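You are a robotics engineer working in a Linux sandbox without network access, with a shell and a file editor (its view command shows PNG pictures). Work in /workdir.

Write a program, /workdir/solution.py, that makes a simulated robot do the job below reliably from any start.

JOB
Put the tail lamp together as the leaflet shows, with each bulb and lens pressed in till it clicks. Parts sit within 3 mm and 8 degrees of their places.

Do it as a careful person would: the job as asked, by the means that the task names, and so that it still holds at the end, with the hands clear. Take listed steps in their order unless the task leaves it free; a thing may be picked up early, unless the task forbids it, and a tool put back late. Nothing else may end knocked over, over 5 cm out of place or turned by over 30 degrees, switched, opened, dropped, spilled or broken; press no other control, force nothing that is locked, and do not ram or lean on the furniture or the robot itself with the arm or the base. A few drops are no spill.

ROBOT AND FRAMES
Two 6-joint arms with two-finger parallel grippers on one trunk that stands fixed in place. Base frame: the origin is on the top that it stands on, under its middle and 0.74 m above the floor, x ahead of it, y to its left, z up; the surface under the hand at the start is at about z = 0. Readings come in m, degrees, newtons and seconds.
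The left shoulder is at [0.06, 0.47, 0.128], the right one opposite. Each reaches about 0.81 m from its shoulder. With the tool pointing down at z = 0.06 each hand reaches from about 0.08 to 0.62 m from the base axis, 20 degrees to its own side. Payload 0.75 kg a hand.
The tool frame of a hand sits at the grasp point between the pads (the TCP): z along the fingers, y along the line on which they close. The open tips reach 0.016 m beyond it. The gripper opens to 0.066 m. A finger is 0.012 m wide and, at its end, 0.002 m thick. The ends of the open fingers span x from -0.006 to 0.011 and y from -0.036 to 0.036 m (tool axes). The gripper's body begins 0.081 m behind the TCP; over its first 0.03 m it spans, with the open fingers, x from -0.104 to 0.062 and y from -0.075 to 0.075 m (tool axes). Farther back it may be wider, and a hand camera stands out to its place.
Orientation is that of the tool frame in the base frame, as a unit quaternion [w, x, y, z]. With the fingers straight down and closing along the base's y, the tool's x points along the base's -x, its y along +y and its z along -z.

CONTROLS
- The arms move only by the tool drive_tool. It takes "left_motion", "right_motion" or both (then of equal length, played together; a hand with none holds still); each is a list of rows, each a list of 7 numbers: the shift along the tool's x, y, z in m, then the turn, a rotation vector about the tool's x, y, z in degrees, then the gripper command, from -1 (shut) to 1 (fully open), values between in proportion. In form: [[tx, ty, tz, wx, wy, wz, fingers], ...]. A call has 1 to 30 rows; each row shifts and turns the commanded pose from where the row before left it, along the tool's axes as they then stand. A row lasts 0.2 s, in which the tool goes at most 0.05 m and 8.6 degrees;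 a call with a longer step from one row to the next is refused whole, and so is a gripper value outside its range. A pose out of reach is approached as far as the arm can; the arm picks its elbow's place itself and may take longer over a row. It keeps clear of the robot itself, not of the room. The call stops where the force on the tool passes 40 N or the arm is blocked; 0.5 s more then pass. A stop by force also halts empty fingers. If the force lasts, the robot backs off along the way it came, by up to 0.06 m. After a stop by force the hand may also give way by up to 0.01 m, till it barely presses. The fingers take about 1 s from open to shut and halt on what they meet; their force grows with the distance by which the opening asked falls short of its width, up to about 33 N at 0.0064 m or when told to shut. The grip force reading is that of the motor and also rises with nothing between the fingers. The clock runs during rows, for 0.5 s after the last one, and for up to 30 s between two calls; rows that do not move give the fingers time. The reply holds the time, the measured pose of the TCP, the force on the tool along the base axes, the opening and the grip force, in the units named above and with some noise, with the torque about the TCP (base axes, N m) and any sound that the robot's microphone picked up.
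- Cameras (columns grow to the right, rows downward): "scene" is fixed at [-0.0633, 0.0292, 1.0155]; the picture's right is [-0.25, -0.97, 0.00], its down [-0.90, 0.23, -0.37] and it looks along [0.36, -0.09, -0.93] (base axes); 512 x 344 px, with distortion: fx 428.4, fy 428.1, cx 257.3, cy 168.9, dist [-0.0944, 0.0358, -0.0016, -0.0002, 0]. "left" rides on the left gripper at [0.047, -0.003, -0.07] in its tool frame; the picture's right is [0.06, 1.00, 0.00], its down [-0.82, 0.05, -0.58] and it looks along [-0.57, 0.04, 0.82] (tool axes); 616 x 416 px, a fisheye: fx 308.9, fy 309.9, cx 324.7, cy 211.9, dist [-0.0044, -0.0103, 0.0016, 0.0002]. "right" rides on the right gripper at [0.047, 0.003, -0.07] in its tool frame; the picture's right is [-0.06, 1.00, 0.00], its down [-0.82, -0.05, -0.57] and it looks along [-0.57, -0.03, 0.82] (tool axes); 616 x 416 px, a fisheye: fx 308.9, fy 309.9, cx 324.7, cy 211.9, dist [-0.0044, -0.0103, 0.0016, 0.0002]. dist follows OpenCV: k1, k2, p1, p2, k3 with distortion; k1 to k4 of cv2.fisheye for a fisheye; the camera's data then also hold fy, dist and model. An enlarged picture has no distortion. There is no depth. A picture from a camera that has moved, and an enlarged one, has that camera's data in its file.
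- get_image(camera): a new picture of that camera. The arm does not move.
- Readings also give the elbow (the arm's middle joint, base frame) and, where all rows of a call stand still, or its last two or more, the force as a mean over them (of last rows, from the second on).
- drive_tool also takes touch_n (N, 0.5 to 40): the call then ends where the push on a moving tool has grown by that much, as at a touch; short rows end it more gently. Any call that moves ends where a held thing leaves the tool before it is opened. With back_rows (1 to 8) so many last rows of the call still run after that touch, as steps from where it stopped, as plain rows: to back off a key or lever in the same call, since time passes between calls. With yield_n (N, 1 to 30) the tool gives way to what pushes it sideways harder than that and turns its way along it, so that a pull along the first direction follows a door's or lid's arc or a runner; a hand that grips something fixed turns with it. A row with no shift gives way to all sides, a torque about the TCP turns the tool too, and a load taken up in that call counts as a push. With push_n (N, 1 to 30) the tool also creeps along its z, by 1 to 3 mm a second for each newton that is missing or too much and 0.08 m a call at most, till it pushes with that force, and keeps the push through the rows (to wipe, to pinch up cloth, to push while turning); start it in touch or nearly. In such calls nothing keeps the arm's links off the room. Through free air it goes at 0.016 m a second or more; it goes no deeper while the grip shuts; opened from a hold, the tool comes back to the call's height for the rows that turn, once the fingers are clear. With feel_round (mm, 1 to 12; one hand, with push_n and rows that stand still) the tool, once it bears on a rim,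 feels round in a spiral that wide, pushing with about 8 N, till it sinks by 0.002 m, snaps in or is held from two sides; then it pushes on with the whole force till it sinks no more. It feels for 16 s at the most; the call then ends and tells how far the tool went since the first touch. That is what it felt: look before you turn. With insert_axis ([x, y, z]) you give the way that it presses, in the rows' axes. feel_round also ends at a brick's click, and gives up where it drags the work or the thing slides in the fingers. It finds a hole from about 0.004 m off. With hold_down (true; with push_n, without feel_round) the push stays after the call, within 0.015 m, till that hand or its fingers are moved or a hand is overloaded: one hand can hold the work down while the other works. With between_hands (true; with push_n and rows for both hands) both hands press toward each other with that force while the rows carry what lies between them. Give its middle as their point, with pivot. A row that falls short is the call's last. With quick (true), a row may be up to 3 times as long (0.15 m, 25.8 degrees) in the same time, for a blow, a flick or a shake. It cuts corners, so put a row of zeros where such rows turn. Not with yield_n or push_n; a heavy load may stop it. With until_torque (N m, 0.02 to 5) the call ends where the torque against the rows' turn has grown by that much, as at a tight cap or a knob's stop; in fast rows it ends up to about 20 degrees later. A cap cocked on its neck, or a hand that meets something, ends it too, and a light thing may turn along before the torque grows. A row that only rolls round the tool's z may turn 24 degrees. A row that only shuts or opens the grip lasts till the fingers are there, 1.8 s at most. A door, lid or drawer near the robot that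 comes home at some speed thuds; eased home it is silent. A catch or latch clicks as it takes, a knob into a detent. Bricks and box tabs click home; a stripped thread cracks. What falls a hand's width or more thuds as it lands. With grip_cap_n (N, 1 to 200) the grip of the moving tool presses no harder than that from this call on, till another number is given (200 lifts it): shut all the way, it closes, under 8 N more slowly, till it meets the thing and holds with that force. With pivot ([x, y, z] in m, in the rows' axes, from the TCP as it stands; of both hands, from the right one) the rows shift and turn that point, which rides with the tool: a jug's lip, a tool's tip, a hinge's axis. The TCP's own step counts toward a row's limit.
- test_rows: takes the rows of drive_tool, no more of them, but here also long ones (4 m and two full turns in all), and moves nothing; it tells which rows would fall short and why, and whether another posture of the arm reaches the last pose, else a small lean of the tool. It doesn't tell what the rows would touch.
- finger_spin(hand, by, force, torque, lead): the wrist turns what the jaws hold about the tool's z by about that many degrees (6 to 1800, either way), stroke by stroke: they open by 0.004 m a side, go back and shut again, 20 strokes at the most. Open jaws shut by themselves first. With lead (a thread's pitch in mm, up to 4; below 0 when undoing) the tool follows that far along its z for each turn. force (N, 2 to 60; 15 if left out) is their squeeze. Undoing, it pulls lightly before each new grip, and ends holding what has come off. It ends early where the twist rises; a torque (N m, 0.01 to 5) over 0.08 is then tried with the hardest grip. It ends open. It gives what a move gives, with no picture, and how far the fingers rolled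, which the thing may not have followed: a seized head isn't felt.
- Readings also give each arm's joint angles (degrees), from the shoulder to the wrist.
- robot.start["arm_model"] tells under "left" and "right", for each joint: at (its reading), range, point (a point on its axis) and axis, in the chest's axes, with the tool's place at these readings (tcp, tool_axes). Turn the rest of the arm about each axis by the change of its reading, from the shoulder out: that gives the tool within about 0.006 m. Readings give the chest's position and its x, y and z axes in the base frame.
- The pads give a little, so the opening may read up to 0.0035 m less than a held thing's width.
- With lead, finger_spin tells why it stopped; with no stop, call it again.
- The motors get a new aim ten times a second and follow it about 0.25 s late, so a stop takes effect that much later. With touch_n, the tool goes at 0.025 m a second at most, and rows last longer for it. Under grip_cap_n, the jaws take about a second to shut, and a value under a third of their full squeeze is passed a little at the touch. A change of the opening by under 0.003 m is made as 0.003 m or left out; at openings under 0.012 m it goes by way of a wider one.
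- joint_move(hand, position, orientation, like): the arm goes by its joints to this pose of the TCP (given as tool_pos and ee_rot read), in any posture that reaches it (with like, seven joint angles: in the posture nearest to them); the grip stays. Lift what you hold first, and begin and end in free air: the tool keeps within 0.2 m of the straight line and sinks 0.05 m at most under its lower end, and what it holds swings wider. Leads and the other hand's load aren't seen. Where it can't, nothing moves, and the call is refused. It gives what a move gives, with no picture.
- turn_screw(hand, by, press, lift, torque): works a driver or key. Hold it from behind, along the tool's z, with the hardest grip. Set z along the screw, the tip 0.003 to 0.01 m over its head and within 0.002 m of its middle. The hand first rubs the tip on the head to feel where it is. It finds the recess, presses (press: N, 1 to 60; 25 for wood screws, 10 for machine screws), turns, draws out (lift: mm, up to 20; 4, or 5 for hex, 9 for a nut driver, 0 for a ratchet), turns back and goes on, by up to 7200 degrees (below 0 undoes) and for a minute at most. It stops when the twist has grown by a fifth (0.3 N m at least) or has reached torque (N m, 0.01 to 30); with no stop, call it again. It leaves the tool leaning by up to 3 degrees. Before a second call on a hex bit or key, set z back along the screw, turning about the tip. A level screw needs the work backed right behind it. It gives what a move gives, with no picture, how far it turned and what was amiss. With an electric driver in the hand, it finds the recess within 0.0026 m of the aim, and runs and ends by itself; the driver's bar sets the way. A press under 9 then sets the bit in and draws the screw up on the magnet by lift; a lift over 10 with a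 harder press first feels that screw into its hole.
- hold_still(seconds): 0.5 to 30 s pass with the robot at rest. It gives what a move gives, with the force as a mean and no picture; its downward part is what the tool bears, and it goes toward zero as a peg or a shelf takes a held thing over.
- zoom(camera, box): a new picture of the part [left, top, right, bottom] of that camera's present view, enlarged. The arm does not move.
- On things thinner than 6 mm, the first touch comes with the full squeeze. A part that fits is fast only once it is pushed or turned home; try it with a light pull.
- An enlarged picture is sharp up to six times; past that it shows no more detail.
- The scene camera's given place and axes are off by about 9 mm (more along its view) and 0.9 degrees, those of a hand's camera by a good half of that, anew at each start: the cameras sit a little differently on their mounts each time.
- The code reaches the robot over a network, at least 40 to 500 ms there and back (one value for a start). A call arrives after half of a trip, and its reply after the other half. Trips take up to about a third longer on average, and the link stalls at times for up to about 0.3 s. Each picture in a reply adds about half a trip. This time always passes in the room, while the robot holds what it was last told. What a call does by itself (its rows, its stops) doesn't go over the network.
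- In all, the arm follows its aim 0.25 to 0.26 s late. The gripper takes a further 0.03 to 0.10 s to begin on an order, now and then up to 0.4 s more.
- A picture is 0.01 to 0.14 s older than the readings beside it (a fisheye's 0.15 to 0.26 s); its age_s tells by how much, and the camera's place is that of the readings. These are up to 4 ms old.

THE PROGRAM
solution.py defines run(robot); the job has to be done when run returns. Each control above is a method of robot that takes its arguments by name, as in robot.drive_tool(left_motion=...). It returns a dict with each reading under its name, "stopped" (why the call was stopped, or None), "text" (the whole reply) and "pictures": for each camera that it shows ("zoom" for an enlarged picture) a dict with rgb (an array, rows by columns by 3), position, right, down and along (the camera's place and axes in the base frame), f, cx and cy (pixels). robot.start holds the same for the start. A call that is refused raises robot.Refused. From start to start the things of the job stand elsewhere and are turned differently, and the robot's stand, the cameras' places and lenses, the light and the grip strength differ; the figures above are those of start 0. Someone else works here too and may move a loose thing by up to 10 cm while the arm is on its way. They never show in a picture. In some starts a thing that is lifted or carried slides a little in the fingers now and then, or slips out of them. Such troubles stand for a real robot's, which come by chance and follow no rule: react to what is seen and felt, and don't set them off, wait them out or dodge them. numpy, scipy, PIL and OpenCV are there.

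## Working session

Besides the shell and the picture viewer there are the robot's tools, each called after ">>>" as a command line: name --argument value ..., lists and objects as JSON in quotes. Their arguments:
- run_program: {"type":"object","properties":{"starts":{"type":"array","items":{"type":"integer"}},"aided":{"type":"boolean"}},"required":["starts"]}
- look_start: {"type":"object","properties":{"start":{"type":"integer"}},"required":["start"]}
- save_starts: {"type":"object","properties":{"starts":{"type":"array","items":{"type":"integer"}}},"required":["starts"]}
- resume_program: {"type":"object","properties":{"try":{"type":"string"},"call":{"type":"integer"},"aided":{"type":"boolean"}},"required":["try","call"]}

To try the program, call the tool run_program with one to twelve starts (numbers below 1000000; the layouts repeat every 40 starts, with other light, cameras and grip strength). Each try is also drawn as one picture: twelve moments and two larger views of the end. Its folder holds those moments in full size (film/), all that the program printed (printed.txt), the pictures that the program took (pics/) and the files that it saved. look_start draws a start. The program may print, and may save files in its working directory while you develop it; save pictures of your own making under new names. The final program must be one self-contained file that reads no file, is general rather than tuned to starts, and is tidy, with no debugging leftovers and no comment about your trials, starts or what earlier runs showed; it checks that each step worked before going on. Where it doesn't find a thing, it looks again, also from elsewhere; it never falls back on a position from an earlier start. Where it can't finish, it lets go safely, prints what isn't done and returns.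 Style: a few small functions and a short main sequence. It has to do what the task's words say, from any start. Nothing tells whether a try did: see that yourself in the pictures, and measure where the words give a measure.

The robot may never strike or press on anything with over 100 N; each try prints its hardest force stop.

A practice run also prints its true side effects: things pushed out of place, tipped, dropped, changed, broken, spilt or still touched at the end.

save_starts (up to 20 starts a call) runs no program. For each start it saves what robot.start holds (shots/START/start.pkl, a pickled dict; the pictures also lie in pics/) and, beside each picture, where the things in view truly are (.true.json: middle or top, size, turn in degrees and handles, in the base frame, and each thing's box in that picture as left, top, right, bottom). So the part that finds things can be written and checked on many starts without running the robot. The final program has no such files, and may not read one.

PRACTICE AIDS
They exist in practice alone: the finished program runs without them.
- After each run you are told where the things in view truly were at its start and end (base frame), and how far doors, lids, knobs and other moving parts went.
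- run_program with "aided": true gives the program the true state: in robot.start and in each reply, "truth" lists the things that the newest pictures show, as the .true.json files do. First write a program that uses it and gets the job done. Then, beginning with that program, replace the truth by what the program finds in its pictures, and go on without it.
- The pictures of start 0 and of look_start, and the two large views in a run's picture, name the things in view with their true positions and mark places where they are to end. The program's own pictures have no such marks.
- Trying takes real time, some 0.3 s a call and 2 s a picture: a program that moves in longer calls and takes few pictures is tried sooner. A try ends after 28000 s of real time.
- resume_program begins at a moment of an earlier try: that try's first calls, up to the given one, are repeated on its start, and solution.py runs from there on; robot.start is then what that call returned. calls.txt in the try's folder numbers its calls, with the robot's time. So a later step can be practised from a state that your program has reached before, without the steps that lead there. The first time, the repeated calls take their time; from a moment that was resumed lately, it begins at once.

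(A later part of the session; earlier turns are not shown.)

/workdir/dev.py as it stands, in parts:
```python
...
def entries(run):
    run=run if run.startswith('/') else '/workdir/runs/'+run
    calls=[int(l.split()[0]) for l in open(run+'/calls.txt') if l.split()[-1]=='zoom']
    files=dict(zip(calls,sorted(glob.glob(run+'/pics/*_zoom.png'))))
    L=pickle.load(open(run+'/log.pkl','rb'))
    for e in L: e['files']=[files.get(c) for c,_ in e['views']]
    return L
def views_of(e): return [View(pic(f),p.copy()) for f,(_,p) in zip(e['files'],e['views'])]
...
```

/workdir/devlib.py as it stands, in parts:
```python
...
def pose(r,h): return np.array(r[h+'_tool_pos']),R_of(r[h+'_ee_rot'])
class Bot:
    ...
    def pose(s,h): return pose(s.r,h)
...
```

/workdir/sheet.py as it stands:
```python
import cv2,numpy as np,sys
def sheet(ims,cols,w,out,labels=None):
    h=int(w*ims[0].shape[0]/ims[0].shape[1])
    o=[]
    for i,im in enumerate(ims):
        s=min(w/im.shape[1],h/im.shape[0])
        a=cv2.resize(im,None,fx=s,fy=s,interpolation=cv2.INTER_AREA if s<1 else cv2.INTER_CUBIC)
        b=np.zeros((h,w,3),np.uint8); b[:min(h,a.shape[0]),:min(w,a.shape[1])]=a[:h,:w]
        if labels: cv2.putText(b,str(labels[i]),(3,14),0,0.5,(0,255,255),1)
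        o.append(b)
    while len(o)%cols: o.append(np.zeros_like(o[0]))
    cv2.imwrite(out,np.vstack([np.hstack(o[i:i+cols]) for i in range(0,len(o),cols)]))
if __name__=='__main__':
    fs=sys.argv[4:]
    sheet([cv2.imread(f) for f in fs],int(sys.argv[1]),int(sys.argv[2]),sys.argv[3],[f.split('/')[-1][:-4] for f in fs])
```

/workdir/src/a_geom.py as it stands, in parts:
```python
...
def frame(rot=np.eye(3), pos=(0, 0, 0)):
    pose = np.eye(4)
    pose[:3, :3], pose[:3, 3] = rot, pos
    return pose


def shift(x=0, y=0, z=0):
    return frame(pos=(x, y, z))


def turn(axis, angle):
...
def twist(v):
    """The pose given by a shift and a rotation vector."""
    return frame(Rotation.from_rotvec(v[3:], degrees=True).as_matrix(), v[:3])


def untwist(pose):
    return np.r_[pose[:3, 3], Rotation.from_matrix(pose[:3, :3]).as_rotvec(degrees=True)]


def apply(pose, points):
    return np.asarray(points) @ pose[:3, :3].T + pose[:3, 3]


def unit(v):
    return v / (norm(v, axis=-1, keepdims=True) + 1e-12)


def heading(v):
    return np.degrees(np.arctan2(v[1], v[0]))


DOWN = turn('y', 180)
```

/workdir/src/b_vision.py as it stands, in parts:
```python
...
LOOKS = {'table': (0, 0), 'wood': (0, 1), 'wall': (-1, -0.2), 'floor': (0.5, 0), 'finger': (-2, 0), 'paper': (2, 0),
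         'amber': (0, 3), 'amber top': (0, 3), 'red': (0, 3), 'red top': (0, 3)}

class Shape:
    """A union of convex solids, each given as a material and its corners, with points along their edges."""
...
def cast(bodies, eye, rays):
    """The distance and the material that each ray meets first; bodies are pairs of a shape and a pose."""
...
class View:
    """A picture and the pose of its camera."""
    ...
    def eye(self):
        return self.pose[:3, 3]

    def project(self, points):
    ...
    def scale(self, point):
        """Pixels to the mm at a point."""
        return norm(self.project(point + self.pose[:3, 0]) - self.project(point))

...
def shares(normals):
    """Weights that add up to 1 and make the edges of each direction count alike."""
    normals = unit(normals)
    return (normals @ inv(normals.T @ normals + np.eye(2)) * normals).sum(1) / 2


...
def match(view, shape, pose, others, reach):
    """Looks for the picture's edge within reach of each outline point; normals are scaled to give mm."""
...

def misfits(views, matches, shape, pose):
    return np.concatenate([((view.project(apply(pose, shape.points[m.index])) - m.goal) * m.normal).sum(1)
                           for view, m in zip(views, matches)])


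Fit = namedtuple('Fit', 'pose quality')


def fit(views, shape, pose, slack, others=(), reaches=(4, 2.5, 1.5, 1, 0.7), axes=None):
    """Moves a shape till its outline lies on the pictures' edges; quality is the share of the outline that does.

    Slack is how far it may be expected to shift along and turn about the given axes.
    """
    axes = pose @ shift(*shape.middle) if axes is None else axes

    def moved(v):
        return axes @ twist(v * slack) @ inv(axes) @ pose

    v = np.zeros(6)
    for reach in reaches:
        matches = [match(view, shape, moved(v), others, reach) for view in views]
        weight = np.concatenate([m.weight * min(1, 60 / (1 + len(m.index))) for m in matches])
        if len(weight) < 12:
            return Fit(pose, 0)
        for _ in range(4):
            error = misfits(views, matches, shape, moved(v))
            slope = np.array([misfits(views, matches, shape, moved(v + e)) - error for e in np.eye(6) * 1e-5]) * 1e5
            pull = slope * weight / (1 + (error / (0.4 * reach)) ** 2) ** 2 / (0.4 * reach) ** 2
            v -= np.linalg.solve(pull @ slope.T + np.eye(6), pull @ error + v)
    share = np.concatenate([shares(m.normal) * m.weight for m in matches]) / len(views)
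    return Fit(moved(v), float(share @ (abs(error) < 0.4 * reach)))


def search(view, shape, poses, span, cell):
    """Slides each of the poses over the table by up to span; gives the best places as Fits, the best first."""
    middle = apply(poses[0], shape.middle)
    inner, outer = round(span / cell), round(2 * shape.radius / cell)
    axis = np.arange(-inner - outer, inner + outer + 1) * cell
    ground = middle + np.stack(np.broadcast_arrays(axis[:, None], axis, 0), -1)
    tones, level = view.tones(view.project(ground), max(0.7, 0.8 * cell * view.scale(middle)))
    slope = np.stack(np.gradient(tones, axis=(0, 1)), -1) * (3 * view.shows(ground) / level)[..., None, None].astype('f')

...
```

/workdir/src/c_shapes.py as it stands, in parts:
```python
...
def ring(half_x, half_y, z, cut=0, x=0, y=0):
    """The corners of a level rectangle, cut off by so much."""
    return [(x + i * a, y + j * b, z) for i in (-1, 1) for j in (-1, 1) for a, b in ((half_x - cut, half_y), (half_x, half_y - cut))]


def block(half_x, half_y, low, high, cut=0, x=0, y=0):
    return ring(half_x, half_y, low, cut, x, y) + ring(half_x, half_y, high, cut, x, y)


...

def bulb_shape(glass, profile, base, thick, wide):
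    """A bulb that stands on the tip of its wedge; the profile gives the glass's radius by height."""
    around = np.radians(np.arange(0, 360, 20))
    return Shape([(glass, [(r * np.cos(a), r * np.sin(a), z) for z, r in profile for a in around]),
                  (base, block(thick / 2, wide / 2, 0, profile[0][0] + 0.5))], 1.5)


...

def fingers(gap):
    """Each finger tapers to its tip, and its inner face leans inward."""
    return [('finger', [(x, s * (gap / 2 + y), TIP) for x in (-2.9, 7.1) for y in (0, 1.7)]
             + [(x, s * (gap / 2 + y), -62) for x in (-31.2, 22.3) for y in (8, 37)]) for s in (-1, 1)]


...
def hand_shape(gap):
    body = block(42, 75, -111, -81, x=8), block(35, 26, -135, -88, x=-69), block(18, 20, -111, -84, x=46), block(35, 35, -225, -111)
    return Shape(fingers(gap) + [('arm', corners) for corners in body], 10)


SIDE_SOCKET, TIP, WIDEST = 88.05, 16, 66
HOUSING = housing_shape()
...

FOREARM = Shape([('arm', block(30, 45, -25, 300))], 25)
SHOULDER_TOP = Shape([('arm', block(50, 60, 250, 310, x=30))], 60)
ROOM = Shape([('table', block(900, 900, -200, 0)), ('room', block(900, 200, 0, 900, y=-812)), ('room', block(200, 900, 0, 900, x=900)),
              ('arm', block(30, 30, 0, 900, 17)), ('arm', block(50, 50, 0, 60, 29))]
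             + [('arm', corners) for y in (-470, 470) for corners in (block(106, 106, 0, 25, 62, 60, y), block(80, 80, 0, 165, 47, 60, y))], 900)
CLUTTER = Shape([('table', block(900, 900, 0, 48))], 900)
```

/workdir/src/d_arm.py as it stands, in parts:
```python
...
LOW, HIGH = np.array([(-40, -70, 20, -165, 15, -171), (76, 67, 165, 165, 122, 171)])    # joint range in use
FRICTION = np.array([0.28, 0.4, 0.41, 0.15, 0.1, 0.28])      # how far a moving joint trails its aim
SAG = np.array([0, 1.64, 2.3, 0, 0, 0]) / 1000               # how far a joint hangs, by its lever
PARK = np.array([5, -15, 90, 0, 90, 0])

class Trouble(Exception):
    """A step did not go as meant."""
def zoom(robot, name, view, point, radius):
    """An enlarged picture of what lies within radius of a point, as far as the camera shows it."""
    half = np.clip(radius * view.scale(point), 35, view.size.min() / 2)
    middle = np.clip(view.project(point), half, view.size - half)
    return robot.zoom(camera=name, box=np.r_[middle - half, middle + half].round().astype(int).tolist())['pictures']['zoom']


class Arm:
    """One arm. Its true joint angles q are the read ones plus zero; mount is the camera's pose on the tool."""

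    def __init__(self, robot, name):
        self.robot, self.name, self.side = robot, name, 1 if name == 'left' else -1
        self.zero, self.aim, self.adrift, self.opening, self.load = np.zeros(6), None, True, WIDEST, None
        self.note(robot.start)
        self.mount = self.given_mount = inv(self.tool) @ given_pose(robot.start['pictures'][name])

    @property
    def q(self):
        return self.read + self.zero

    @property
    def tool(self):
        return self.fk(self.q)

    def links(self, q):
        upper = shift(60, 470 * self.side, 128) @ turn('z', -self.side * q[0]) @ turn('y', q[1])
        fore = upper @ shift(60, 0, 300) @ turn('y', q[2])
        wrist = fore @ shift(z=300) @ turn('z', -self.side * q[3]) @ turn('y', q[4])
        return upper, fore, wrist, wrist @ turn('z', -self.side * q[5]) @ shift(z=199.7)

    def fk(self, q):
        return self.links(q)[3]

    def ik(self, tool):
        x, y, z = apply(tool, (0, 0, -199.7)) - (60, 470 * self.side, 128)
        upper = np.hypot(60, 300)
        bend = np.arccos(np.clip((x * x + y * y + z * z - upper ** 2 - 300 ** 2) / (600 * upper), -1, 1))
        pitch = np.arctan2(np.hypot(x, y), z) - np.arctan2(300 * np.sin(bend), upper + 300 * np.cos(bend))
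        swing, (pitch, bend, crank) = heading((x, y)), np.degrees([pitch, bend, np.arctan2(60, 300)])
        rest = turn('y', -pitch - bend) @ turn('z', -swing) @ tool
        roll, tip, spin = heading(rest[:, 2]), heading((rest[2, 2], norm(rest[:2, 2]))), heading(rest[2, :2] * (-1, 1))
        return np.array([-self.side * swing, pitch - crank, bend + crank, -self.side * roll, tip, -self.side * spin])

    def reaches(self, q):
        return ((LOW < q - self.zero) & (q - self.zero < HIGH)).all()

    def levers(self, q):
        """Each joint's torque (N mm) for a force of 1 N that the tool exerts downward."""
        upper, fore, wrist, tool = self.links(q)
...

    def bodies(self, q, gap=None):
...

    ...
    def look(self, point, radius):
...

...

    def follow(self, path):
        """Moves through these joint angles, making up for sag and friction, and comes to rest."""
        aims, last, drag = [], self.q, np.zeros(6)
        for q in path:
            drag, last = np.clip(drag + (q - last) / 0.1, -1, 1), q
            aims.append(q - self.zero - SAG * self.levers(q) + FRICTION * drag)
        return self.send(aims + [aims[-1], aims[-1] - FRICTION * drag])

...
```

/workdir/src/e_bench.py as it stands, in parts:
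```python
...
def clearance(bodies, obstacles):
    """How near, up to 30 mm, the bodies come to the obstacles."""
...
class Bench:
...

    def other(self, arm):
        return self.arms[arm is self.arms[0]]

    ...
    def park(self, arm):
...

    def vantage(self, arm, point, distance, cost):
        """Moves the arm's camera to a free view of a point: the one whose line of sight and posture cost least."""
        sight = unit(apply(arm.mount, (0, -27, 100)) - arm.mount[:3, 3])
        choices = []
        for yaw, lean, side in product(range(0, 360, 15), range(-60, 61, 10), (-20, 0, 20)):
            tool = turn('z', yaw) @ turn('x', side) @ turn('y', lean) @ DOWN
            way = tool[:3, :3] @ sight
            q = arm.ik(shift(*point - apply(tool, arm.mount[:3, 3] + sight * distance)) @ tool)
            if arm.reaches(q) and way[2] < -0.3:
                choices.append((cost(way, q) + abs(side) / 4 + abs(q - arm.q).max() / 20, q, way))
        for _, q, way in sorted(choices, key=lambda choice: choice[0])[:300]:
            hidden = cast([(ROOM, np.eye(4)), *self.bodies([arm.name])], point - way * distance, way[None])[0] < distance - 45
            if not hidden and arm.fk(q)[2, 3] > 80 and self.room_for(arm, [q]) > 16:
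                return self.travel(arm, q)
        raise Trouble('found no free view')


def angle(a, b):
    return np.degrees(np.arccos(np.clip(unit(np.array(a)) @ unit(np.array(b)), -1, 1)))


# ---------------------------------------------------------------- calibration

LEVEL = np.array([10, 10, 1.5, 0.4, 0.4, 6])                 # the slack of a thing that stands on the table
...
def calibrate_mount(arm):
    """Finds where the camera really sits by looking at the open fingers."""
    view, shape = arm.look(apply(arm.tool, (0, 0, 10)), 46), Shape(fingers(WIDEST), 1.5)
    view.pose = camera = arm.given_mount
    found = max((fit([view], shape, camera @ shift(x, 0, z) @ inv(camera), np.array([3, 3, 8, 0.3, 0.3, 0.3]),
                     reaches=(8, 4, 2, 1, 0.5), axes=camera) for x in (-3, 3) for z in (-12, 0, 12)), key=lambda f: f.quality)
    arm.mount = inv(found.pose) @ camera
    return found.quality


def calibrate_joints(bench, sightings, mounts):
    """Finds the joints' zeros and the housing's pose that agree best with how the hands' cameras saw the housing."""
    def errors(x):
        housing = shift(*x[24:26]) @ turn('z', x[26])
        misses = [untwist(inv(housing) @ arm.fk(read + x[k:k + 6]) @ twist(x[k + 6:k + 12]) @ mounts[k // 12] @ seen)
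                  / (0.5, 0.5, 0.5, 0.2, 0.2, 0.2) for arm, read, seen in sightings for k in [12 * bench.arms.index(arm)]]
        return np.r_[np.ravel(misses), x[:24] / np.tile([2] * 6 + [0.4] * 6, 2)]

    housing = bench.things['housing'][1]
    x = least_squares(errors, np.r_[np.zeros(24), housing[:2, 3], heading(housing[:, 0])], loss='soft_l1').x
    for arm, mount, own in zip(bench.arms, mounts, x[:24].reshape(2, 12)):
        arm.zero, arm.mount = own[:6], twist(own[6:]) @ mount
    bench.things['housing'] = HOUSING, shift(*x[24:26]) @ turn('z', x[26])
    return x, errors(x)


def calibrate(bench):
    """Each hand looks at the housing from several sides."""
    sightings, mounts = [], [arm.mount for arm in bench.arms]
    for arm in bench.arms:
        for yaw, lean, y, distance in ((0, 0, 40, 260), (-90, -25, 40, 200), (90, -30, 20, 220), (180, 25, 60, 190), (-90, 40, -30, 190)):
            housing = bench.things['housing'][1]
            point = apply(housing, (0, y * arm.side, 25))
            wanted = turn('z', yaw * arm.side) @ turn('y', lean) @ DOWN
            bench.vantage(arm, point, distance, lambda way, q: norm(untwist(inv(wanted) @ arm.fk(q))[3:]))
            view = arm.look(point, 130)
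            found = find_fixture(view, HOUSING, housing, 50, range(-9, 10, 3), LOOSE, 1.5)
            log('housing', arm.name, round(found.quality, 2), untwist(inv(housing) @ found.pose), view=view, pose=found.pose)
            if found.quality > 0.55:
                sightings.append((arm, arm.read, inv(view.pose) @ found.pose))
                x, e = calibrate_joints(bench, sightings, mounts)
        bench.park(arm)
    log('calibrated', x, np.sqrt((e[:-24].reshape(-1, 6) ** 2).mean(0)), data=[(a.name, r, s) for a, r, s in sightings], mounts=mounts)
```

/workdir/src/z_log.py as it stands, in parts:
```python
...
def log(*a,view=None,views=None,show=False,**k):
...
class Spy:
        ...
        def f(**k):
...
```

View /workdir/v/a.png

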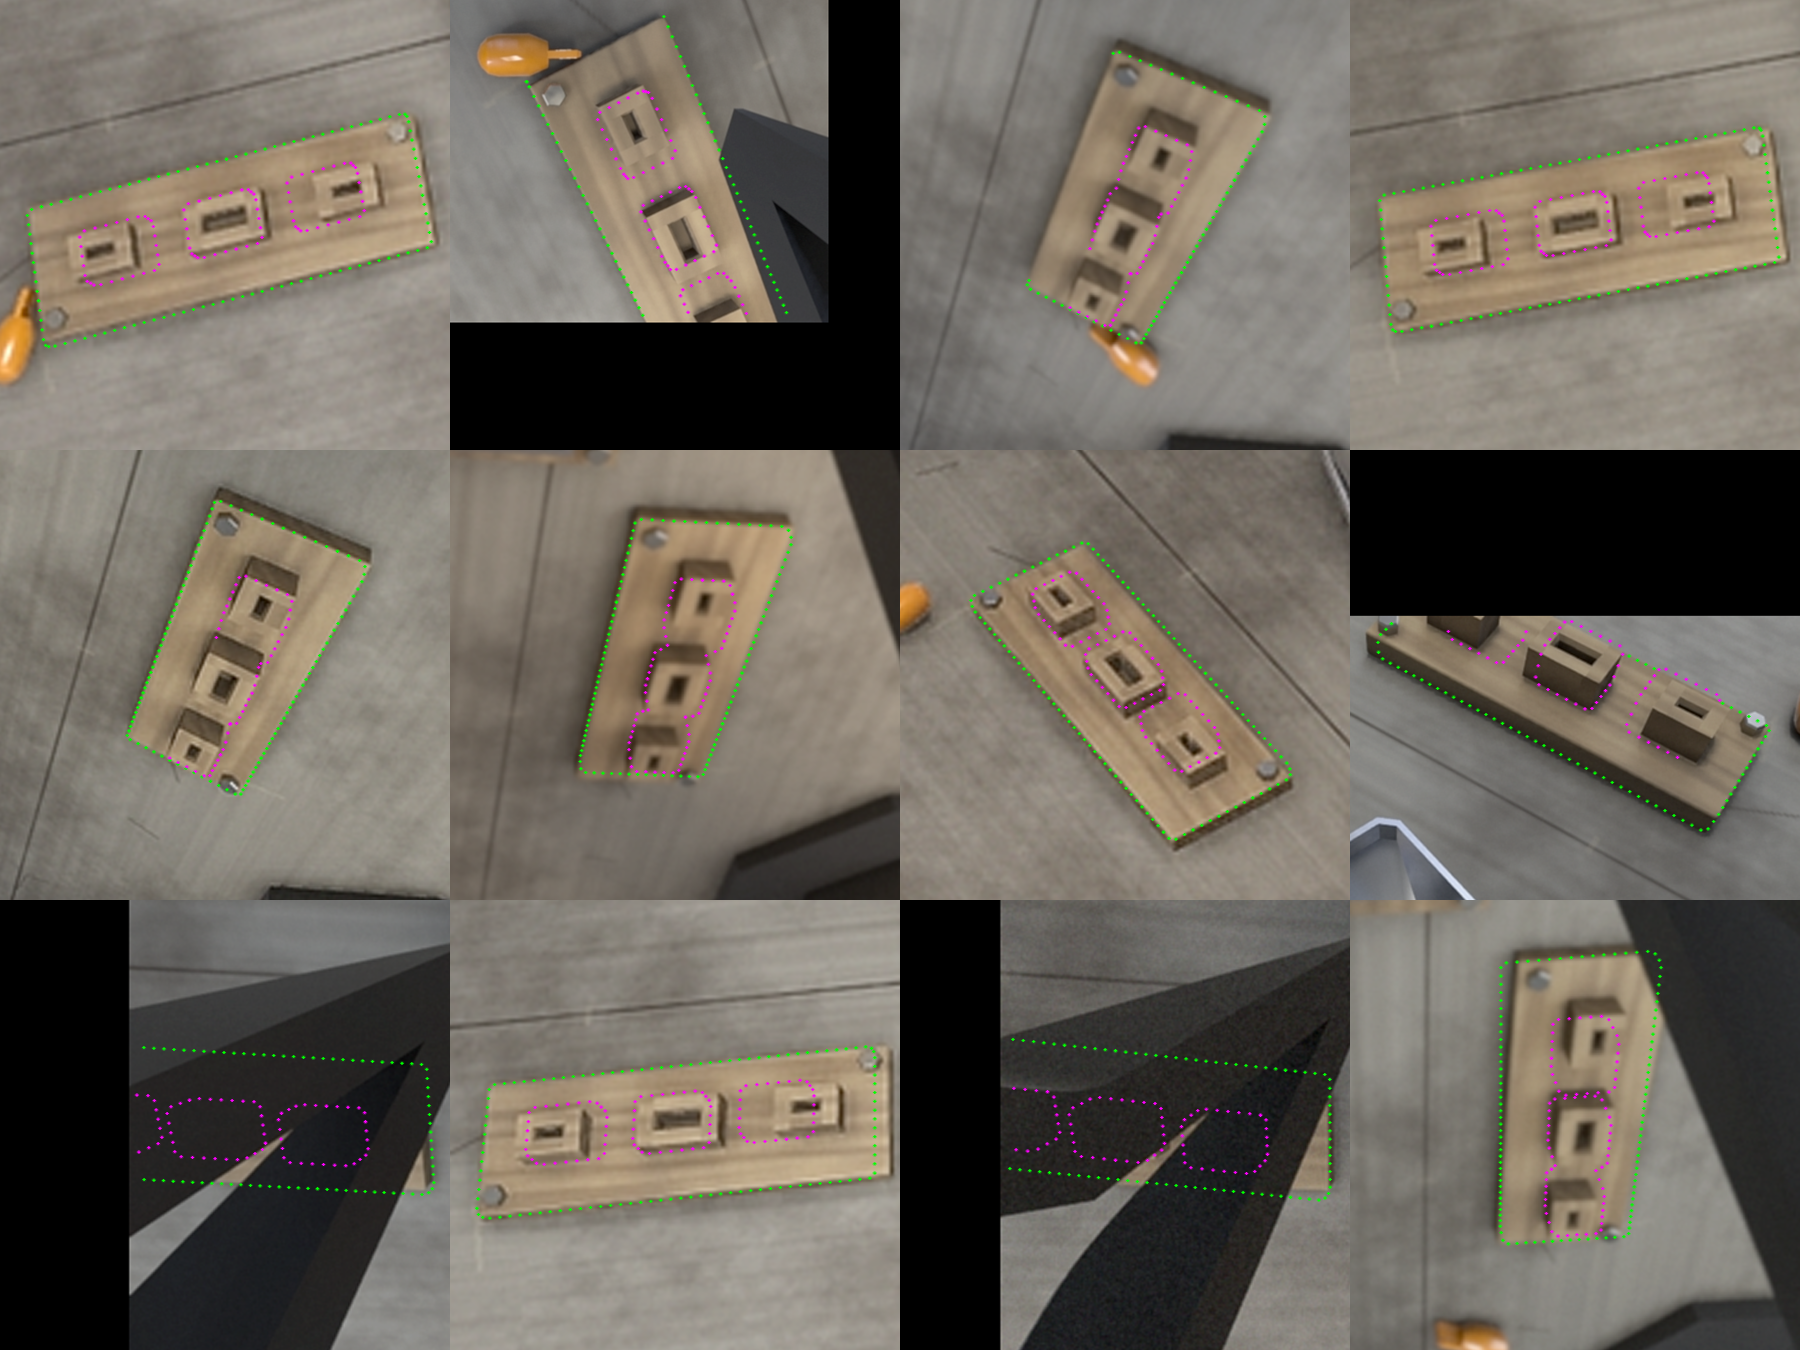

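```bash
cd /workdir; python3 - <<'EOF'
s=open('src/c_shapes.py').read()
a=s.index('def bulb_shape'); b=s.index('def fingers')
s=s[:a]+'''def bulb_shape(glass, profile, base, half_thick, half_wide):
    """A bulb that stands on the tip of its wedge; the profile gives the glass's radius by height."""
    around = np.radians(np.arange(0, 360, 20))
    return Shape([(glass, [(r * np.cos(a), r * np.sin(a), z) for z, r in profile for a in around]),
                  (base, ring(half_thick - 0.5, half_wide - 0.7, 0) + block(half_thick, half_wide, 1.6, 12.5))], 1.2)


def lens_shape(colour, half_y, height):
    return Shape([(colour, block(25.7, half_y - 3.3, 0, 8, 4)),
                  (colour, ring(29, half_y, 7, 5.5) + ring(27.7, half_y - 1.3, height - 1.7, 3.4) + ring(26.7, half_y - 2.3, height, 2.9))])


'''+s[b:]
a=s.index('RACK = '); b=s.index('FOREARM = ')
s=s[:a]+'''RACK = Shape([('wood', block(27.5, 80, 0, 8))] + [('rack', block(9, half, 8, 21, y=y)) for y, half in ((-50, 11), (0, 14), (50, 11))], 4)
LEAFLET = Shape([('paper', ring(96, 210, 0) + ring(1, 210, 265, x=38))], 10)
REFLECTOR = Shape([('chrome', ring(11, 17, 0) + block(21.6, 48.1, 19.2, 25.9, 5)), ('rim', block(21.6, 48.1, 25.9, 26, 5)),
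                   ('bowl', block(19.45, 45.95, 26, 26.02, 3.8))])
STOP_BULB = bulb_shape('glass', ((12.1, 8.15), (24.1, 13.1), (34, 13), (41, 10.35), (45.8, 3.5)), 'wedge', 2.55, 7.9)
AMBER_BULB = bulb_shape('amber', ((12, 4.75), (19.6, 7.6), (31.1, 7.45), (34.9, 6.05), (37.7, 2.3)), 'amber', 1.35, 4.75)
STOP_LENS, INDICATOR_LENS = lens_shape('red', 57, 45.7), lens_shape('amber', 28, 39)

'''+s[b:]
s=s.replace('''CLUTTER = Shape([('table', block(900, 900, 0, 48))], 900)\n''','')
s=s.replace('''    body = block(42, 75, -111, -81, x=8), block(35, 26, -135, -88, x=-69), block(18, 20, -111, -84, x=46), block(35, 35, -225, -111)
''','''    """The fingers as they are, and the rest of the hand with some room to spare."""
    body = block(46, 79, -115, -77, x=8), block(39, 30, -139, -84, x=-69), block(22, 24, -115, -80, x=46), block(39, 39, -225, -111)
''')
open('src/c_shapes.py','w').write(s)

s=open('src/b_vision.py').read()
s=s.replace("""         'amber': (0, 3), 'amber top': (0, 3), 'red': (0, 3), 'red top': (0, 3)}""","""         'amber': (0, 3), 'red': (0, 3), 'glass': (1, -0.3)}""")
a=s.index('def misfits'); b=s.index('def search')
s=s[:a]+'''Fit = namedtuple('Fit', 'pose quality')


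def fit(views, shape, pose, slack, others=(), reaches=(4, 2.5, 1.5, 1, 0.7), axes=None, play=0.7):
    """Moves a shape till its outline lies on the pictures' edges; quality is the share of the outline that does.

    Slack is how far it may be expected to shift along and turn about the given axes,
    and play how far the other cameras may be off against the first.
    """
    axes = shift(*apply(pose, shape.middle)) if axes is None else axes

    def poses(v):
        moved = axes @ twist(v[:6] * slack) @ inv(axes) @ pose
        return [moved] + [shift(*view.pose[:3, :2] @ off * play) @ moved for view, off in zip(views[1:], v[6:].reshape(-1, 2))]

    def misfits(v):
        return np.concatenate([((view.project(apply(seen, shape.points[m.index])) - m.goal) * m.normal).sum(1)
                               for view, seen, m in zip(views, poses(v), matches)])

    v = np.zeros(4 + 2 * len(views))
    for reach in reaches:
        matches = [match(view, shape, seen, others, reach) for view, seen in zip(views, poses(v))]
        weight = np.concatenate([m.weight * min(1, 60 / (1 + len(m.index))) for m in matches])
        if len(weight) < 12:
            return Fit(pose, 0)
        for _ in range(3):
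            error = misfits(v)
            slope = np.array([misfits(v + e) - error for e in np.eye(len(v)) * 1e-5]) * 1e5
            pull = slope * weight / (1 + (error / (0.4 * reach)) ** 2) ** 2 / (0.4 * reach) ** 2
            v -= np.linalg.solve(pull @ slope.T + np.eye(len(v)), pull @ error + v)
    share = np.concatenate([shares(m.normal) * m.weight for m in matches]) / len(views)
    return Fit(poses(v)[0], float(share @ (abs(misfits(v)) < 0.4 * reach)))


'''+s[b:]
open('src/b_vision.py','w').write(s)
EOF
cat > t17.py <<'EOF'
import os; os.environ['PARTS']='a b c d e'
from dev import *
SH={'lamp reflector':REFLECTOR,'stop bulb':STOP_BULB,'amber bulb':AMBER_BULB,'stop lens':STOP_LENS,'indicator lens':INDICATOR_LENS}
# survey test on the tiles
for s in (0,1,3,7):
    L=entries(f'012_start{s}'); T=L[0]['data']; tiles=[(e['tag'][1:3],views_of(e)[0]) for e in L if e['tag'][0]=='tile']
    lf=[t for t in T if t['name']=='leaflet'][0]; LF=(LEAFLET,shift(lf['centre'][0]*1000,lf['centre'][1]*1000)@turn('z',lf['yaw']+90))
    for n,S in SH.items():
        t0=time.time(); c=[]
        base=shift(z=S.corners[:,0].max())@turn('x',90)@shift(*-S.middle) if 'bulb' in n else np.eye(4)
        for xy,v in tiles:
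            for g in search(v,S,[shift(*xy)@turn('z',a)@base for a in (range(0,360,15) if 'bulb' in n else range(0,90 if 'indi' in n else 180,6))],190,1.3 if 'bulb' in n else 2):
                p=apply(g.pose,S.middle)
                if np.isfinite(cast([LF],v.eye,unit(p-v.eye)[None])[0][0]): continue
                d=min(norm(p-np.array(t['centre'])*1000) for t in T if t['name']==n)
                c.append((g.quality,p,d,g.pose,v))
        c.sort(key=lambda c:-c[0]); k=[]
        for x in c:
            if all(norm(x[1]-y[1])>S.radius for y in k): k.append(x)
        print(s,n,' '.join(f"{q:.2f}/{fit([v],S,P,LEVEL,reaches=(3,2,1.5)).quality:.2f}({d:.0f})" for q,p,d,P,v in k[:5]),round(time.time()-t0,1))
EOF
python3 t17.py
```

```text
0 lamp reflector 0.85/0.58(10) 0.75/0.42(229) 0.73/0.34(218) 0.70/0.30(432) 0.66/0.36(201) 3.0
0 stop bulb 0.82/0.61(8) 0.71/0.45(178) 0.47/0.42(148) 0.45/0.44(700) 0.44/0.35(281) 7.9
0 amber bulb 0.95/0.55(7) 0.84/0.52(11) 0.67/0.50(348) 0.65/0.40(366) 0.65/0.51(450) 4.9
0 stop lens 0.98/0.81(9) 0.80/0.54(159) 0.66/0.40(212) 0.65/0.25(137) 0.62/0.46(452) 4.1
0 indicator lens 0.98/0.67(9) 0.98/0.79(8) 0.82/0.45(140) 0.81/0.44(124) 0.76/0.34(433) 2.6
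1 lamp reflector 0.84/0.45(4) 0.76/0.43(161) 0.71/0.28(198) 0.65/0.37(218) 0.64/0.30(413) 2.9
1 stop bulb 0.90/0.77(2) 0.75/0.45(356) 0.51/0.32(276) 0.47/0.47(298) 0.47/0.31(427) 7.3
1 amber bulb 0.96/0.66(1) 0.92/0.75(2) 0.66/0.69(431) 0.65/0.39(101) 0.61/0.56(501) 4.9
1 stop lens 0.98/0.72(8) 0.73/0.32(298) 0.71/0.29(604) 0.67/0.48(405) 0.62/0.25(374) 4.1
1 indicator lens 0.98/0.38(6) 0.98/0.53(8) 0.93/0.64(293) 0.79/0.42(243) 0.75/0.41(250) 2.6
3 lamp reflector 0.84/0.40(22) 0.79/0.37(136) 0.75/0.40(411) 0.74/0.34(737) 0.73/0.46(423) 3.0
3 stop bulb 0.84/0.66(16) 0.57/0.50(303) 0.53/0.50(259) 0.49/0.29(150) 0.47/0.24(244) 7.6
3 amber bulb 0.98/0.69(16) 0.89/0.72(16) 0.68/0.38(425) 0.66/0.42(311) 0.64/0.40(426) 4.8
3 stop lens 0.94/0.76(14) 0.57/0.43(316) 0.57/0.23(225) 0.46/0.40(140) 0.45/0.22(151) 4.1
3 indicator lens 0.98/0.68(13) 0.79/0.48(218) 0.73/0.32(238) 0.47/0.22(142) 0.46/0.40(523) 2.5
7 lamp reflector 0.83/0.49(18) 0.78/0.43(203) 0.74/0.33(241) 0.72/0.33(775) 0.70/0.41(253) 3.0
7 stop bulb 0.85/0.68(9) 0.48/0.56(500) 0.44/0.44(171) 0.44/0.48(253) 0.43/0.34(157) 7.4
7 amber bulb 0.95/0.84(12) 0.94/0.70(6) 0.69/0.45(185) 0.66/0.60(282) 0.65/0.39(464) 4.9
7 stop lens 0.93/0.67(15) 0.63/0.32(240) 0.62/0.22(153) 0.61/0.20(200) 0.61/0.23(318) 4.2
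7 indicator lens 0.97/0.70(20) 0.95/0.42(11) 0.89/0.44(214) 0.88/0.47(162) 0.69/0.18(259) 2.6
```

```bash
cd /workdir; python3 - <<'EOF'
s=open('src/a_geom.py').read()
s=s.replace('''    pose = np.eye(4)
    pose[i, i] = pose[j, j] = np.cos(np.radians(angle))
    pose[j, i] = np.sin(np.radians(angle))
    pose[i, j] = -pose[j, i]
    return pose
''','''    pose = np.zeros((*np.shape(angle), 4, 4)) + np.eye(4)
    pose[..., i, i] = pose[..., j, j] = np.cos(np.radians(angle))
    pose[..., j, i] = np.sin(np.radians(angle))
    pose[..., i, j] = -pose[..., j, i]
    return pose
''')
s=s.replace('''    return np.degrees(np.arctan2(v[1], v[0]))
''','''    return np.degrees(np.arctan2(v[1], v[0]))


def angle(a, b):
    return np.degrees(np.arccos(np.clip(unit(np.array(a)) @ unit(np.array(b)), -1, 1)))
''')
open('src/a_geom.py','w').write(s)

s=open('src/d_arm.py').read()
a=s.index('    def ik(self'); b=s.index('    def reaches')
s=s[:a]+'''    def ik(self, tool):
        """The joint angles for a tool pose, or for an array of them."""
        x, y, z = np.moveaxis((tool @ (0, 0, -199.7, 1))[..., :3] - (60, 470 * self.side, 128), -1, 0)
        upper = np.hypot(60, 300)
        bend = np.arccos(np.clip((x * x + y * y + z * z - upper ** 2 - 300 ** 2) / (600 * upper), -1, 1))
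        pitch = np.arctan2(np.hypot(x, y), z) - np.arctan2(300 * np.sin(bend), upper + 300 * np.cos(bend))
        swing, pitch, bend, crank = heading((x, y)), np.degrees(pitch), np.degrees(bend), heading((300, 60))
        rest = np.moveaxis(turn('y', -pitch - bend) @ turn('z', -swing) @ tool, (-2, -1), (0, 1))
        roll, tip, spin = heading(rest[:, 2]), heading((rest[2, 2], np.hypot(*rest[:2, 2]))), heading((-rest[2, 0], rest[2, 1]))
        return np.stack([-self.side * swing, pitch - crank, bend + crank, -self.side * roll, tip, -self.side * spin], -1)

'''+s[b:]
s=s.replace('''    def follow(self, path):
        """Moves through these joint angles, making up for sag and friction, and comes to rest."""''','''    def follow(self, path, push=0):
        """Moves through these joint angles, making up for sag and friction, and comes to rest, pushing down by so many N."""''')
s=s.replace("aims.append(q - self.zero - SAG * self.levers(q) + FRICTION * drag)","aims.append(q - self.zero + (GIVE * push - SAG) * self.levers(q) + FRICTION * drag)")
s=s.replace("PARK = np","GIVE = np.array([1.33, 0.216, 0.252, 5.7, 1.55, 5.7]) / 1000   # how far a joint gives way, by its torque\nPARK = np")
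open('src/d_arm.py','w').write(s)

s=open('src/e_bench.py').read()
s=s.replace('''def angle(a, b):
    return np.degrees(np.arccos(np.clip(unit(np.array(a)) @ unit(np.array(b)), -1, 1)))


''','')
s=s.replace("def vantage(self, arm, point, distance, cost):","def vantage(self, arm, point, distance, cost, spare=45):").replace("[0] < distance - 45","[0] < distance - spare")
a=s.index('# ---------------------------------------------------------------- calibration')
open('src/e_bench.py','w').write(s[:a].rstrip()+'\n')
EOF
cat > src/f_find.py <<'EOF'


# ---------------------------------------------------------------- finding things

LEVEL = np.array([10, 10, 1, 0.4, 0.4, 6])                   # the slack of a thing that stands on the table
LOOSE = np.array([15, 15, 15, 3, 3, 5])                      # the same, seen by a camera whose pose is in doubt


def turned(pose, yaws):
    return [shift(*pose[:3, 3]) @ turn('z', yaw) @ frame(pose[:3, :3]) for yaw in yaws]


def levelled(pose):
    return shift(*pose[:2, 3]) @ turn('z', heading(pose[:, 0]))


def best_fit(views, shape, guesses, slack, others=(), **options):
    return max((fit(views, shape, guess, slack, others, **options) for guess in guesses), key=lambda f: f.quality)


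def scene_view(bench, point, radius):
    return View(zoom(bench.robot, 'scene', bench.scene, np.array(point), radius), bench.scene.pose)


def find_fixture(view, shape, guess, span, yaws, slack, cell, others=()):
    best = search(view, shape, turned(guess, yaws), span, cell)[0]
    return Fit(fit([view], shape, best.pose, slack, others, np.array([3, 1.8, 1, 0.6, 0.4]) * cell).pose, best.quality)


def calibrate_mount(arm):
    """Finds where the camera really sits by looking at the open fingers."""
    view, shape = arm.look(apply(arm.tool, (0, 0, 10)), 46), Shape(fingers(WIDEST), 1.5)
    view.pose = camera = arm.given_mount
    guesses = [camera @ shift(x, 0, z) @ inv(camera) for x in (-3, 3) for z in (-12, 0, 12)]
    found = best_fit([view], shape, guesses, np.array([3, 3, 8, 0.3, 0.3, 0.3]), reaches=(8, 4, 2, 1, 0.5), axes=camera)
    arm.mount = inv(found.pose) @ camera
    log('mount', arm.name, found.quality, untwist(inv(camera) @ arm.mount))


def calibrate_joints(bench, sightings, mounts):
    """Finds the joints' zeros and the housing's pose that agree best with how the hands' cameras saw the housing."""
    def errors(x):
        housing = shift(*x[24:26]) @ turn('z', x[26])
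        misses = [untwist(inv(housing) @ arm.fk(read + x[k:k + 6]) @ twist(x[k + 6:k + 12]) @ mounts[k // 12] @ seen)
                  / (0.5, 0.5, 0.5, 0.2, 0.2, 0.2) for arm, read, seen in sightings for k in [12 * bench.arms.index(arm)]]
        return np.r_[np.ravel(misses), x[:24] / np.tile([2] * 6 + [0.4] * 6, 2)]

    x = least_squares(errors, np.r_[np.zeros(24), bench.housing[:2, 3], heading(bench.housing[:, 0])], loss='soft_l1').x
    for arm, mount, own in zip(bench.arms, mounts, x[:24].reshape(2, 12)):
        arm.zero, arm.mount = own[:6], twist(own[6:]) @ mount
    bench.things['housing'] = HOUSING, shift(*x[24:26]) @ turn('z', x[26])
    log('calibrated', x, np.sqrt((errors(x)[:-24].reshape(-1, 6) ** 2).mean(0)))


def calibrate(bench):
    """Each hand looks at the housing from several sides."""
    sightings, mounts = [], [arm.mount for arm in bench.arms]
    for arm in bench.arms:
        for yaw, lean, y, distance in ((0, 0, 40, 260), (-90, -25, 40, 200), (90, -30, 20, 220), (180, 25, 60, 190), (-90, 40, -30, 190)):
            point, wanted = apply(bench.housing, (0, y * arm.side, 25)), turn('z', yaw * arm.side) @ turn('y', lean) @ DOWN
            bench.vantage(arm, point, distance, lambda way, q: norm(untwist(inv(wanted) @ arm.fk(q))[3:]))
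            view = arm.look(point, 130)
            found = find_fixture(view, HOUSING, bench.housing, 60, range(-9, 10, 3), LOOSE, 2.5, arm.bodies(arm.q))
            log('housing', arm.name, found.quality, untwist(inv(bench.housing) @ found.pose), view=view, pose=found.pose)
            if found.quality > 0.5:
                sightings.append((arm, arm.read, inv(view.pose) @ found.pose))
                calibrate_joints(bench, sightings, mounts)
        bench.park(arm)


def trued(bench, view):
    """The view, with its camera's pose corrected by where it shows the housing."""
    found = fit([view], HOUSING, bench.housing, np.array([1.5, 1.5, 1.5, 0.4, 0.4, 0.4]), bench.bodies(['housing']),
                reaches=(3, 2, 1.2, 0.8, 0.5), axes=shift(*apply(view.pose, (0, 0, 80))))
    log('trued', found.quality, untwist(inv(bench.housing) @ found.pose), view=view, pose=found.pose)
    if found.quality > 0.3:
        view.pose = bench.housing @ inv(found.pose) @ view.pose
    return view


def ribs_run_across(view, pose):
    """Whether the ribs on an indicator lens run along the x of this pose."""
    top = np.moveaxis(np.mgrid[-20:20:1, -20:20:1, 39:40], 0, -1)[:, :, 0]
    tones = view.tones(view.project(apply(pose, top)), 0.5 * view.scale(pose[:3, 3]))[0]
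    return abs(np.diff(tones.mean(0), 2, axis=0)).sum() > abs(np.diff(tones.mean(1), 2, axis=0)).sum()


def spot(bench, view, part, point, span):
    """The places within span of a point where the view shows a part like this one, the likeliest first."""
    poses = [shift(*point[:2]) @ turn('z', yaw) @ part.resting() for yaw in range(0, part.period, part.period // 24)]
    places = []
    for pose, quality in search(view, part.shape, poses, span, 1.3 if part.is_bulb else 2):
        middle = apply(pose, part.shape.middle)
        inside = middle + (apply(pose, part.shape.points) - middle) * 0.5
        rgb = view.rgb[tuple(np.clip(view.project(inside), 0, view.size - 1).astype(int).T[::-1])] + 5
        tint = np.median(-np.diff(rgb) / rgb.sum(1, keepdims=True), 0)
        others = [body for name, body in bench.things.items() if name not in (part.name, 'housing', 'rack')]
        if np.isinf(cast(others, view.eye, unit(middle - view.eye)[None])[0][0]):
            places.append(Fit(pose, quality * (1 - 0.5 * min(1, (norm(tint - part.tint) / 0.35) ** 2))))
    return sorted(places, key=lambda f: -f.quality)


def examine(bench, part):
    """Finds how a part lies by a hand's camera; gives the views that show it."""
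    for _ in range(2):
        point = bench.middle(part)
        arm = bench.arms[int(point[1] < 0)]
        bench.park(bench.other(arm))
        bench.vantage(arm, point, 200, lambda way, q: angle(way, (0, 0, -1)))
        wide = arm.look(point, 160)
        places = spot(bench, wide, part, point, 120)
        log('spot', part.name, [(round(float(f.quality), 2), round(norm(apply(f.pose, part.shape.middle) - point))) for f in places[:3]], view=wide)
        if not places or places[0].quality < 0.5:
            raise Trouble('did not see the ' + part.name)
        bench.put(part, places[0].pose)
        if norm(bench.middle(part) - point) < 40:
            break
    point, pose, others = bench.middle(part), places[0].pose, bench.bodies([part.name])
    views = [arm.look(point, part.shape.radius + 15)]
    if part.is_bulb:
        aside = unit(point - views[0].eye)
        bench.vantage(arm, point, 150, lambda way, q: abs(angle(way, aside) - 40) + 30 * abs(way @ pose[:3, 2]), 16)
        views.append(arm.look(point, part.shape.radius + 20))
        guesses = [shift(*aside / aside[2] * rise) @ pose @ turn('z', roll) for roll in range(0, 180, 30) for rise in (0, 10)]
        found = best_fit(views, part.shape, guesses, np.array([5, 5, 5, 15, 15, 8]), bench.bodies([part.name]), reaches=(4, 2.5, 1.5, 1, 0.6, 0.4))
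    else:
        found = fit(views, part.shape, pose, LEVEL, others)
        if part.period == 90 and not ribs_run_across(views[0], found.pose):
            found = fit(views, part.shape, found.pose @ turn('z', 90), LEVEL, others)
    bench.put(part, found.pose)
    log('examined', part.name, found.quality, apply(found.pose, part.shape.middle), found.pose[2, :3], views=views, pose=found.pose)
    return views
EOF
cat >> src/c_shapes.py <<'EOF'


class Part(namedtuple('Part', 'name shape tint period width grip bites squeeze y seat rest entry')):
    """A part: its colour, after how many degrees of yaw it looks the same, how it is held, and where it goes.

    It is held across its width at the height grip, with the fingertips one of bites beyond. Its foot enters
    the housing at the height entry, slides in freely down to rest, and is home at seat.
    """

    @property
    def is_bulb(self):
        return 'bulb' in self.name

    def resting(self, roll=0):
        """Its pose on the table at the origin."""
        if not self.is_bulb:
            return np.eye(4)
        return shift(z=self.width / 2) @ turn('x', 90) @ turn('z', roll) @ shift(*-self.shape.middle)


GREY, AMBER, RED = (0, 0), (0.28, 0.24), (0.55, 0)
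PARTS = [Part('reflector', REFLECTOR, GREY, 180, 43, 22, (6, 4), 20, 0, 20.85, 20.85, 31.4),
         Part('stop bulb', STOP_BULB, GREY, 360, 26, 29, (8, 6, 4), 20, 0, 21.4, 25, 31.4),
         Part('left amber bulb', AMBER_BULB, AMBER, 360, 15, 25.5, (5.5, 4.2, 3), 20, SIDE_SOCKET, 21.4, 25, 31.4),
         Part('right amber bulb', AMBER_BULB, AMBER, 360, 15, 25.5, (5.5, 4.2, 3), 20, -SIDE_SOCKET, 21.4, 25, 31.4),
         Part('stop lens', STOP_LENS, RED, 180, 57, 30, (8, 4), 30, 0, 25.4, 28, 32.4),
         Part('left indicator lens', INDICATOR_LENS, AMBER, 90, 57, 25, (8, 4), 30, SIDE_SOCKET, 25.4, 28, 32.4),
         Part('right indicator lens', INDICATOR_LENS, AMBER, 90, 57, 25, (8, 4), 30, -SIDE_SOCKET, 25.4, 28, 32.4)]
EOF
python3 - <<'EOF'
s=open('/workdir/src/e_bench.py').read()
s=s.replace('''    def other(self, arm):''','''    @property
    def housing(self):
        return self.things['housing'][1]

    def pose(self, part):
        return self.things[part.name][1]

    def middle(self, part):
        return apply(self.pose(part), part.shape.middle)

    def put(self, part, pose):
        self.things[part.name] = part.shape, pose

    def seats(self, part, height):
        """The two poses in which a part fits its place, with its foot at this height."""
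        return self.housing @ shift(0, part.y, height) @ turn('z', (0, 180))

    def other(self, arm):''')
open('/workdir/src/e_bench.py','w').write(s)
EOF
cat > src/g_plan.py <<'EOF'


# ---------------------------------------------------------------- choosing grasps

PAD, BACK = 2.1, 50                                          # the fingertips' middle along the tool's x; the run-up to a grasp
Carry = namedtuple('Carry', 'arm grasp goal')


def hold(height, spin, lean, flip, bite):
    """The tool's pose on a part, leaning from the part's axis toward the direction spin."""
    return shift(z=height) @ turn('z', spin) @ turn('y', lean) @ turn('z', flip) @ DOWN @ shift(-PAD, 0, bite - TIP)


def grasps(part, pose):
    """The ways to hold a part that lies so, and what each costs."""
    if part.is_bulb:
        ways = [(heading(pose[2]) + side, lean, abs(side) / 2) for side in (0, -10, 10, -20, 20) for lean in range(35, 130, 5)]
    else:
        ways = [(spin, lean, 0) for spin in range(90, 450, min(part.period, 180)) for lean in range(0, 50, 5)]
    holds, costs = zip(*[(hold(part.grip, spin, lean, flip, bite), cost + 2 * rank - 3 * (part.is_bulb and flip == 180))
                         for spin, lean, cost in ways for flip in (0, 180) for rank, bite in enumerate(part.bites)])
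    return np.array(holds), np.array(costs)


def opening(part):
    return min(WIDEST, round(part.width + 12))


def strain(arm, tools, gap):
    """How awkward it is to come to, and to lift from, each of these tool poses; infinite where that cannot be done."""
    q = arm.ik(np.stack([tools @ shift(z=-BACK), tools, shift(z=BACK) @ tools])) - arm.zero
    spare = np.minimum(q - LOW, HIGH - q).min(0)
    lowest = (tools[..., 2, :3] @ hand_shape(gap).corners.T).min(-1) + tools[..., 2, 3]
    cost = 10 * (np.maximum(0, 1 - spare / (6, 10, 15, 20, 25, 25)) ** 2).sum(-1) + 20 * (1 + tools[..., 2, 2])
    return np.where((spare > 1).all(-1) & (np.ptp(q, axis=0) < 60).all(-1) & (lowest > 1), cost, np.inf)


def crowding(bench, arm, part, tool, gap):
    """What it costs that other things lie near the hand on its way to and from a tool pose."""
    path = arm.ik(np.array([tool @ shift(z=-BACK), tool @ shift(z=-BACK / 3), tool, shift(z=BACK / 2) @ tool]))
    obstacles = [(ROOM, np.eye(4))] + [body for name, body in bench.things.items() if name != part.name]
    room = clearance([body for q in path for body in arm.bodies(q, gap)], obstacles)
    return max(0, 6 - room) if room > 0.9 else np.inf


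def effort(bench, part, tools, gap):
    """Strain and crowding for each arm at each of these tool poses."""
    costs = np.array([strain(arm, tools, gap) for arm in bench.arms])
    for index in map(tuple, np.argwhere(np.isfinite(costs))):
        costs[index] += crowding(bench, bench.arms[index[0]], part, tools[index[1:]], gap)
    return costs


def least(costs):
    return np.unravel_index(costs.argmin(), costs.shape)


def free_spots(bench, part):
    obstacles = [body for name, body in bench.things.items() if name != part.name]
    disc = Shape([('free', block(part.shape.radius, part.shape.radius, 0, 20, 0.6 * part.shape.radius))], 8)
    spots = [shift(x, y) for x in range(120, 460, 35) for y in range(-350, 351, 35)]
    return [spot for spot in spots if clearance([(disc, spot)], obstacles) > 25]


def plan(bench, part, detour):
    """The best carry for a part: to its seat, or, at the extra cost detour, to a free spot from which it gets there."""
    pose, seats, gap = bench.pose(part), bench.seats(part, part.rest), opening(part)

    def to_seat(start):
        holds, costs = grasps(part, start)
        usable = np.isfinite(strain(bench.arms[0], start @ holds, gap, False))
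        return holds[usable], costs[usable] + effort(bench, part, seats[:, None] @ holds[usable], gap)

    holds, costs = grasps(part, pose)
    first = costs + effort(bench, part, pose @ holds, gap)
    holds, first = holds[np.isfinite(first).any(0)], first[:, np.isfinite(first).any(0)]
    if not len(holds):
        raise Trouble('found no way to take hold of the ' + part.name)
    direct = first[:, None] + effort(bench, part, seats[:, None] @ holds, gap)
    hand, way, grasp = least(direct)
    best, carry = direct.min(), Carry(bench.arms[hand], holds[grasp], seats[way])
    return best, carry
EOF
```

```text
(no output)
```

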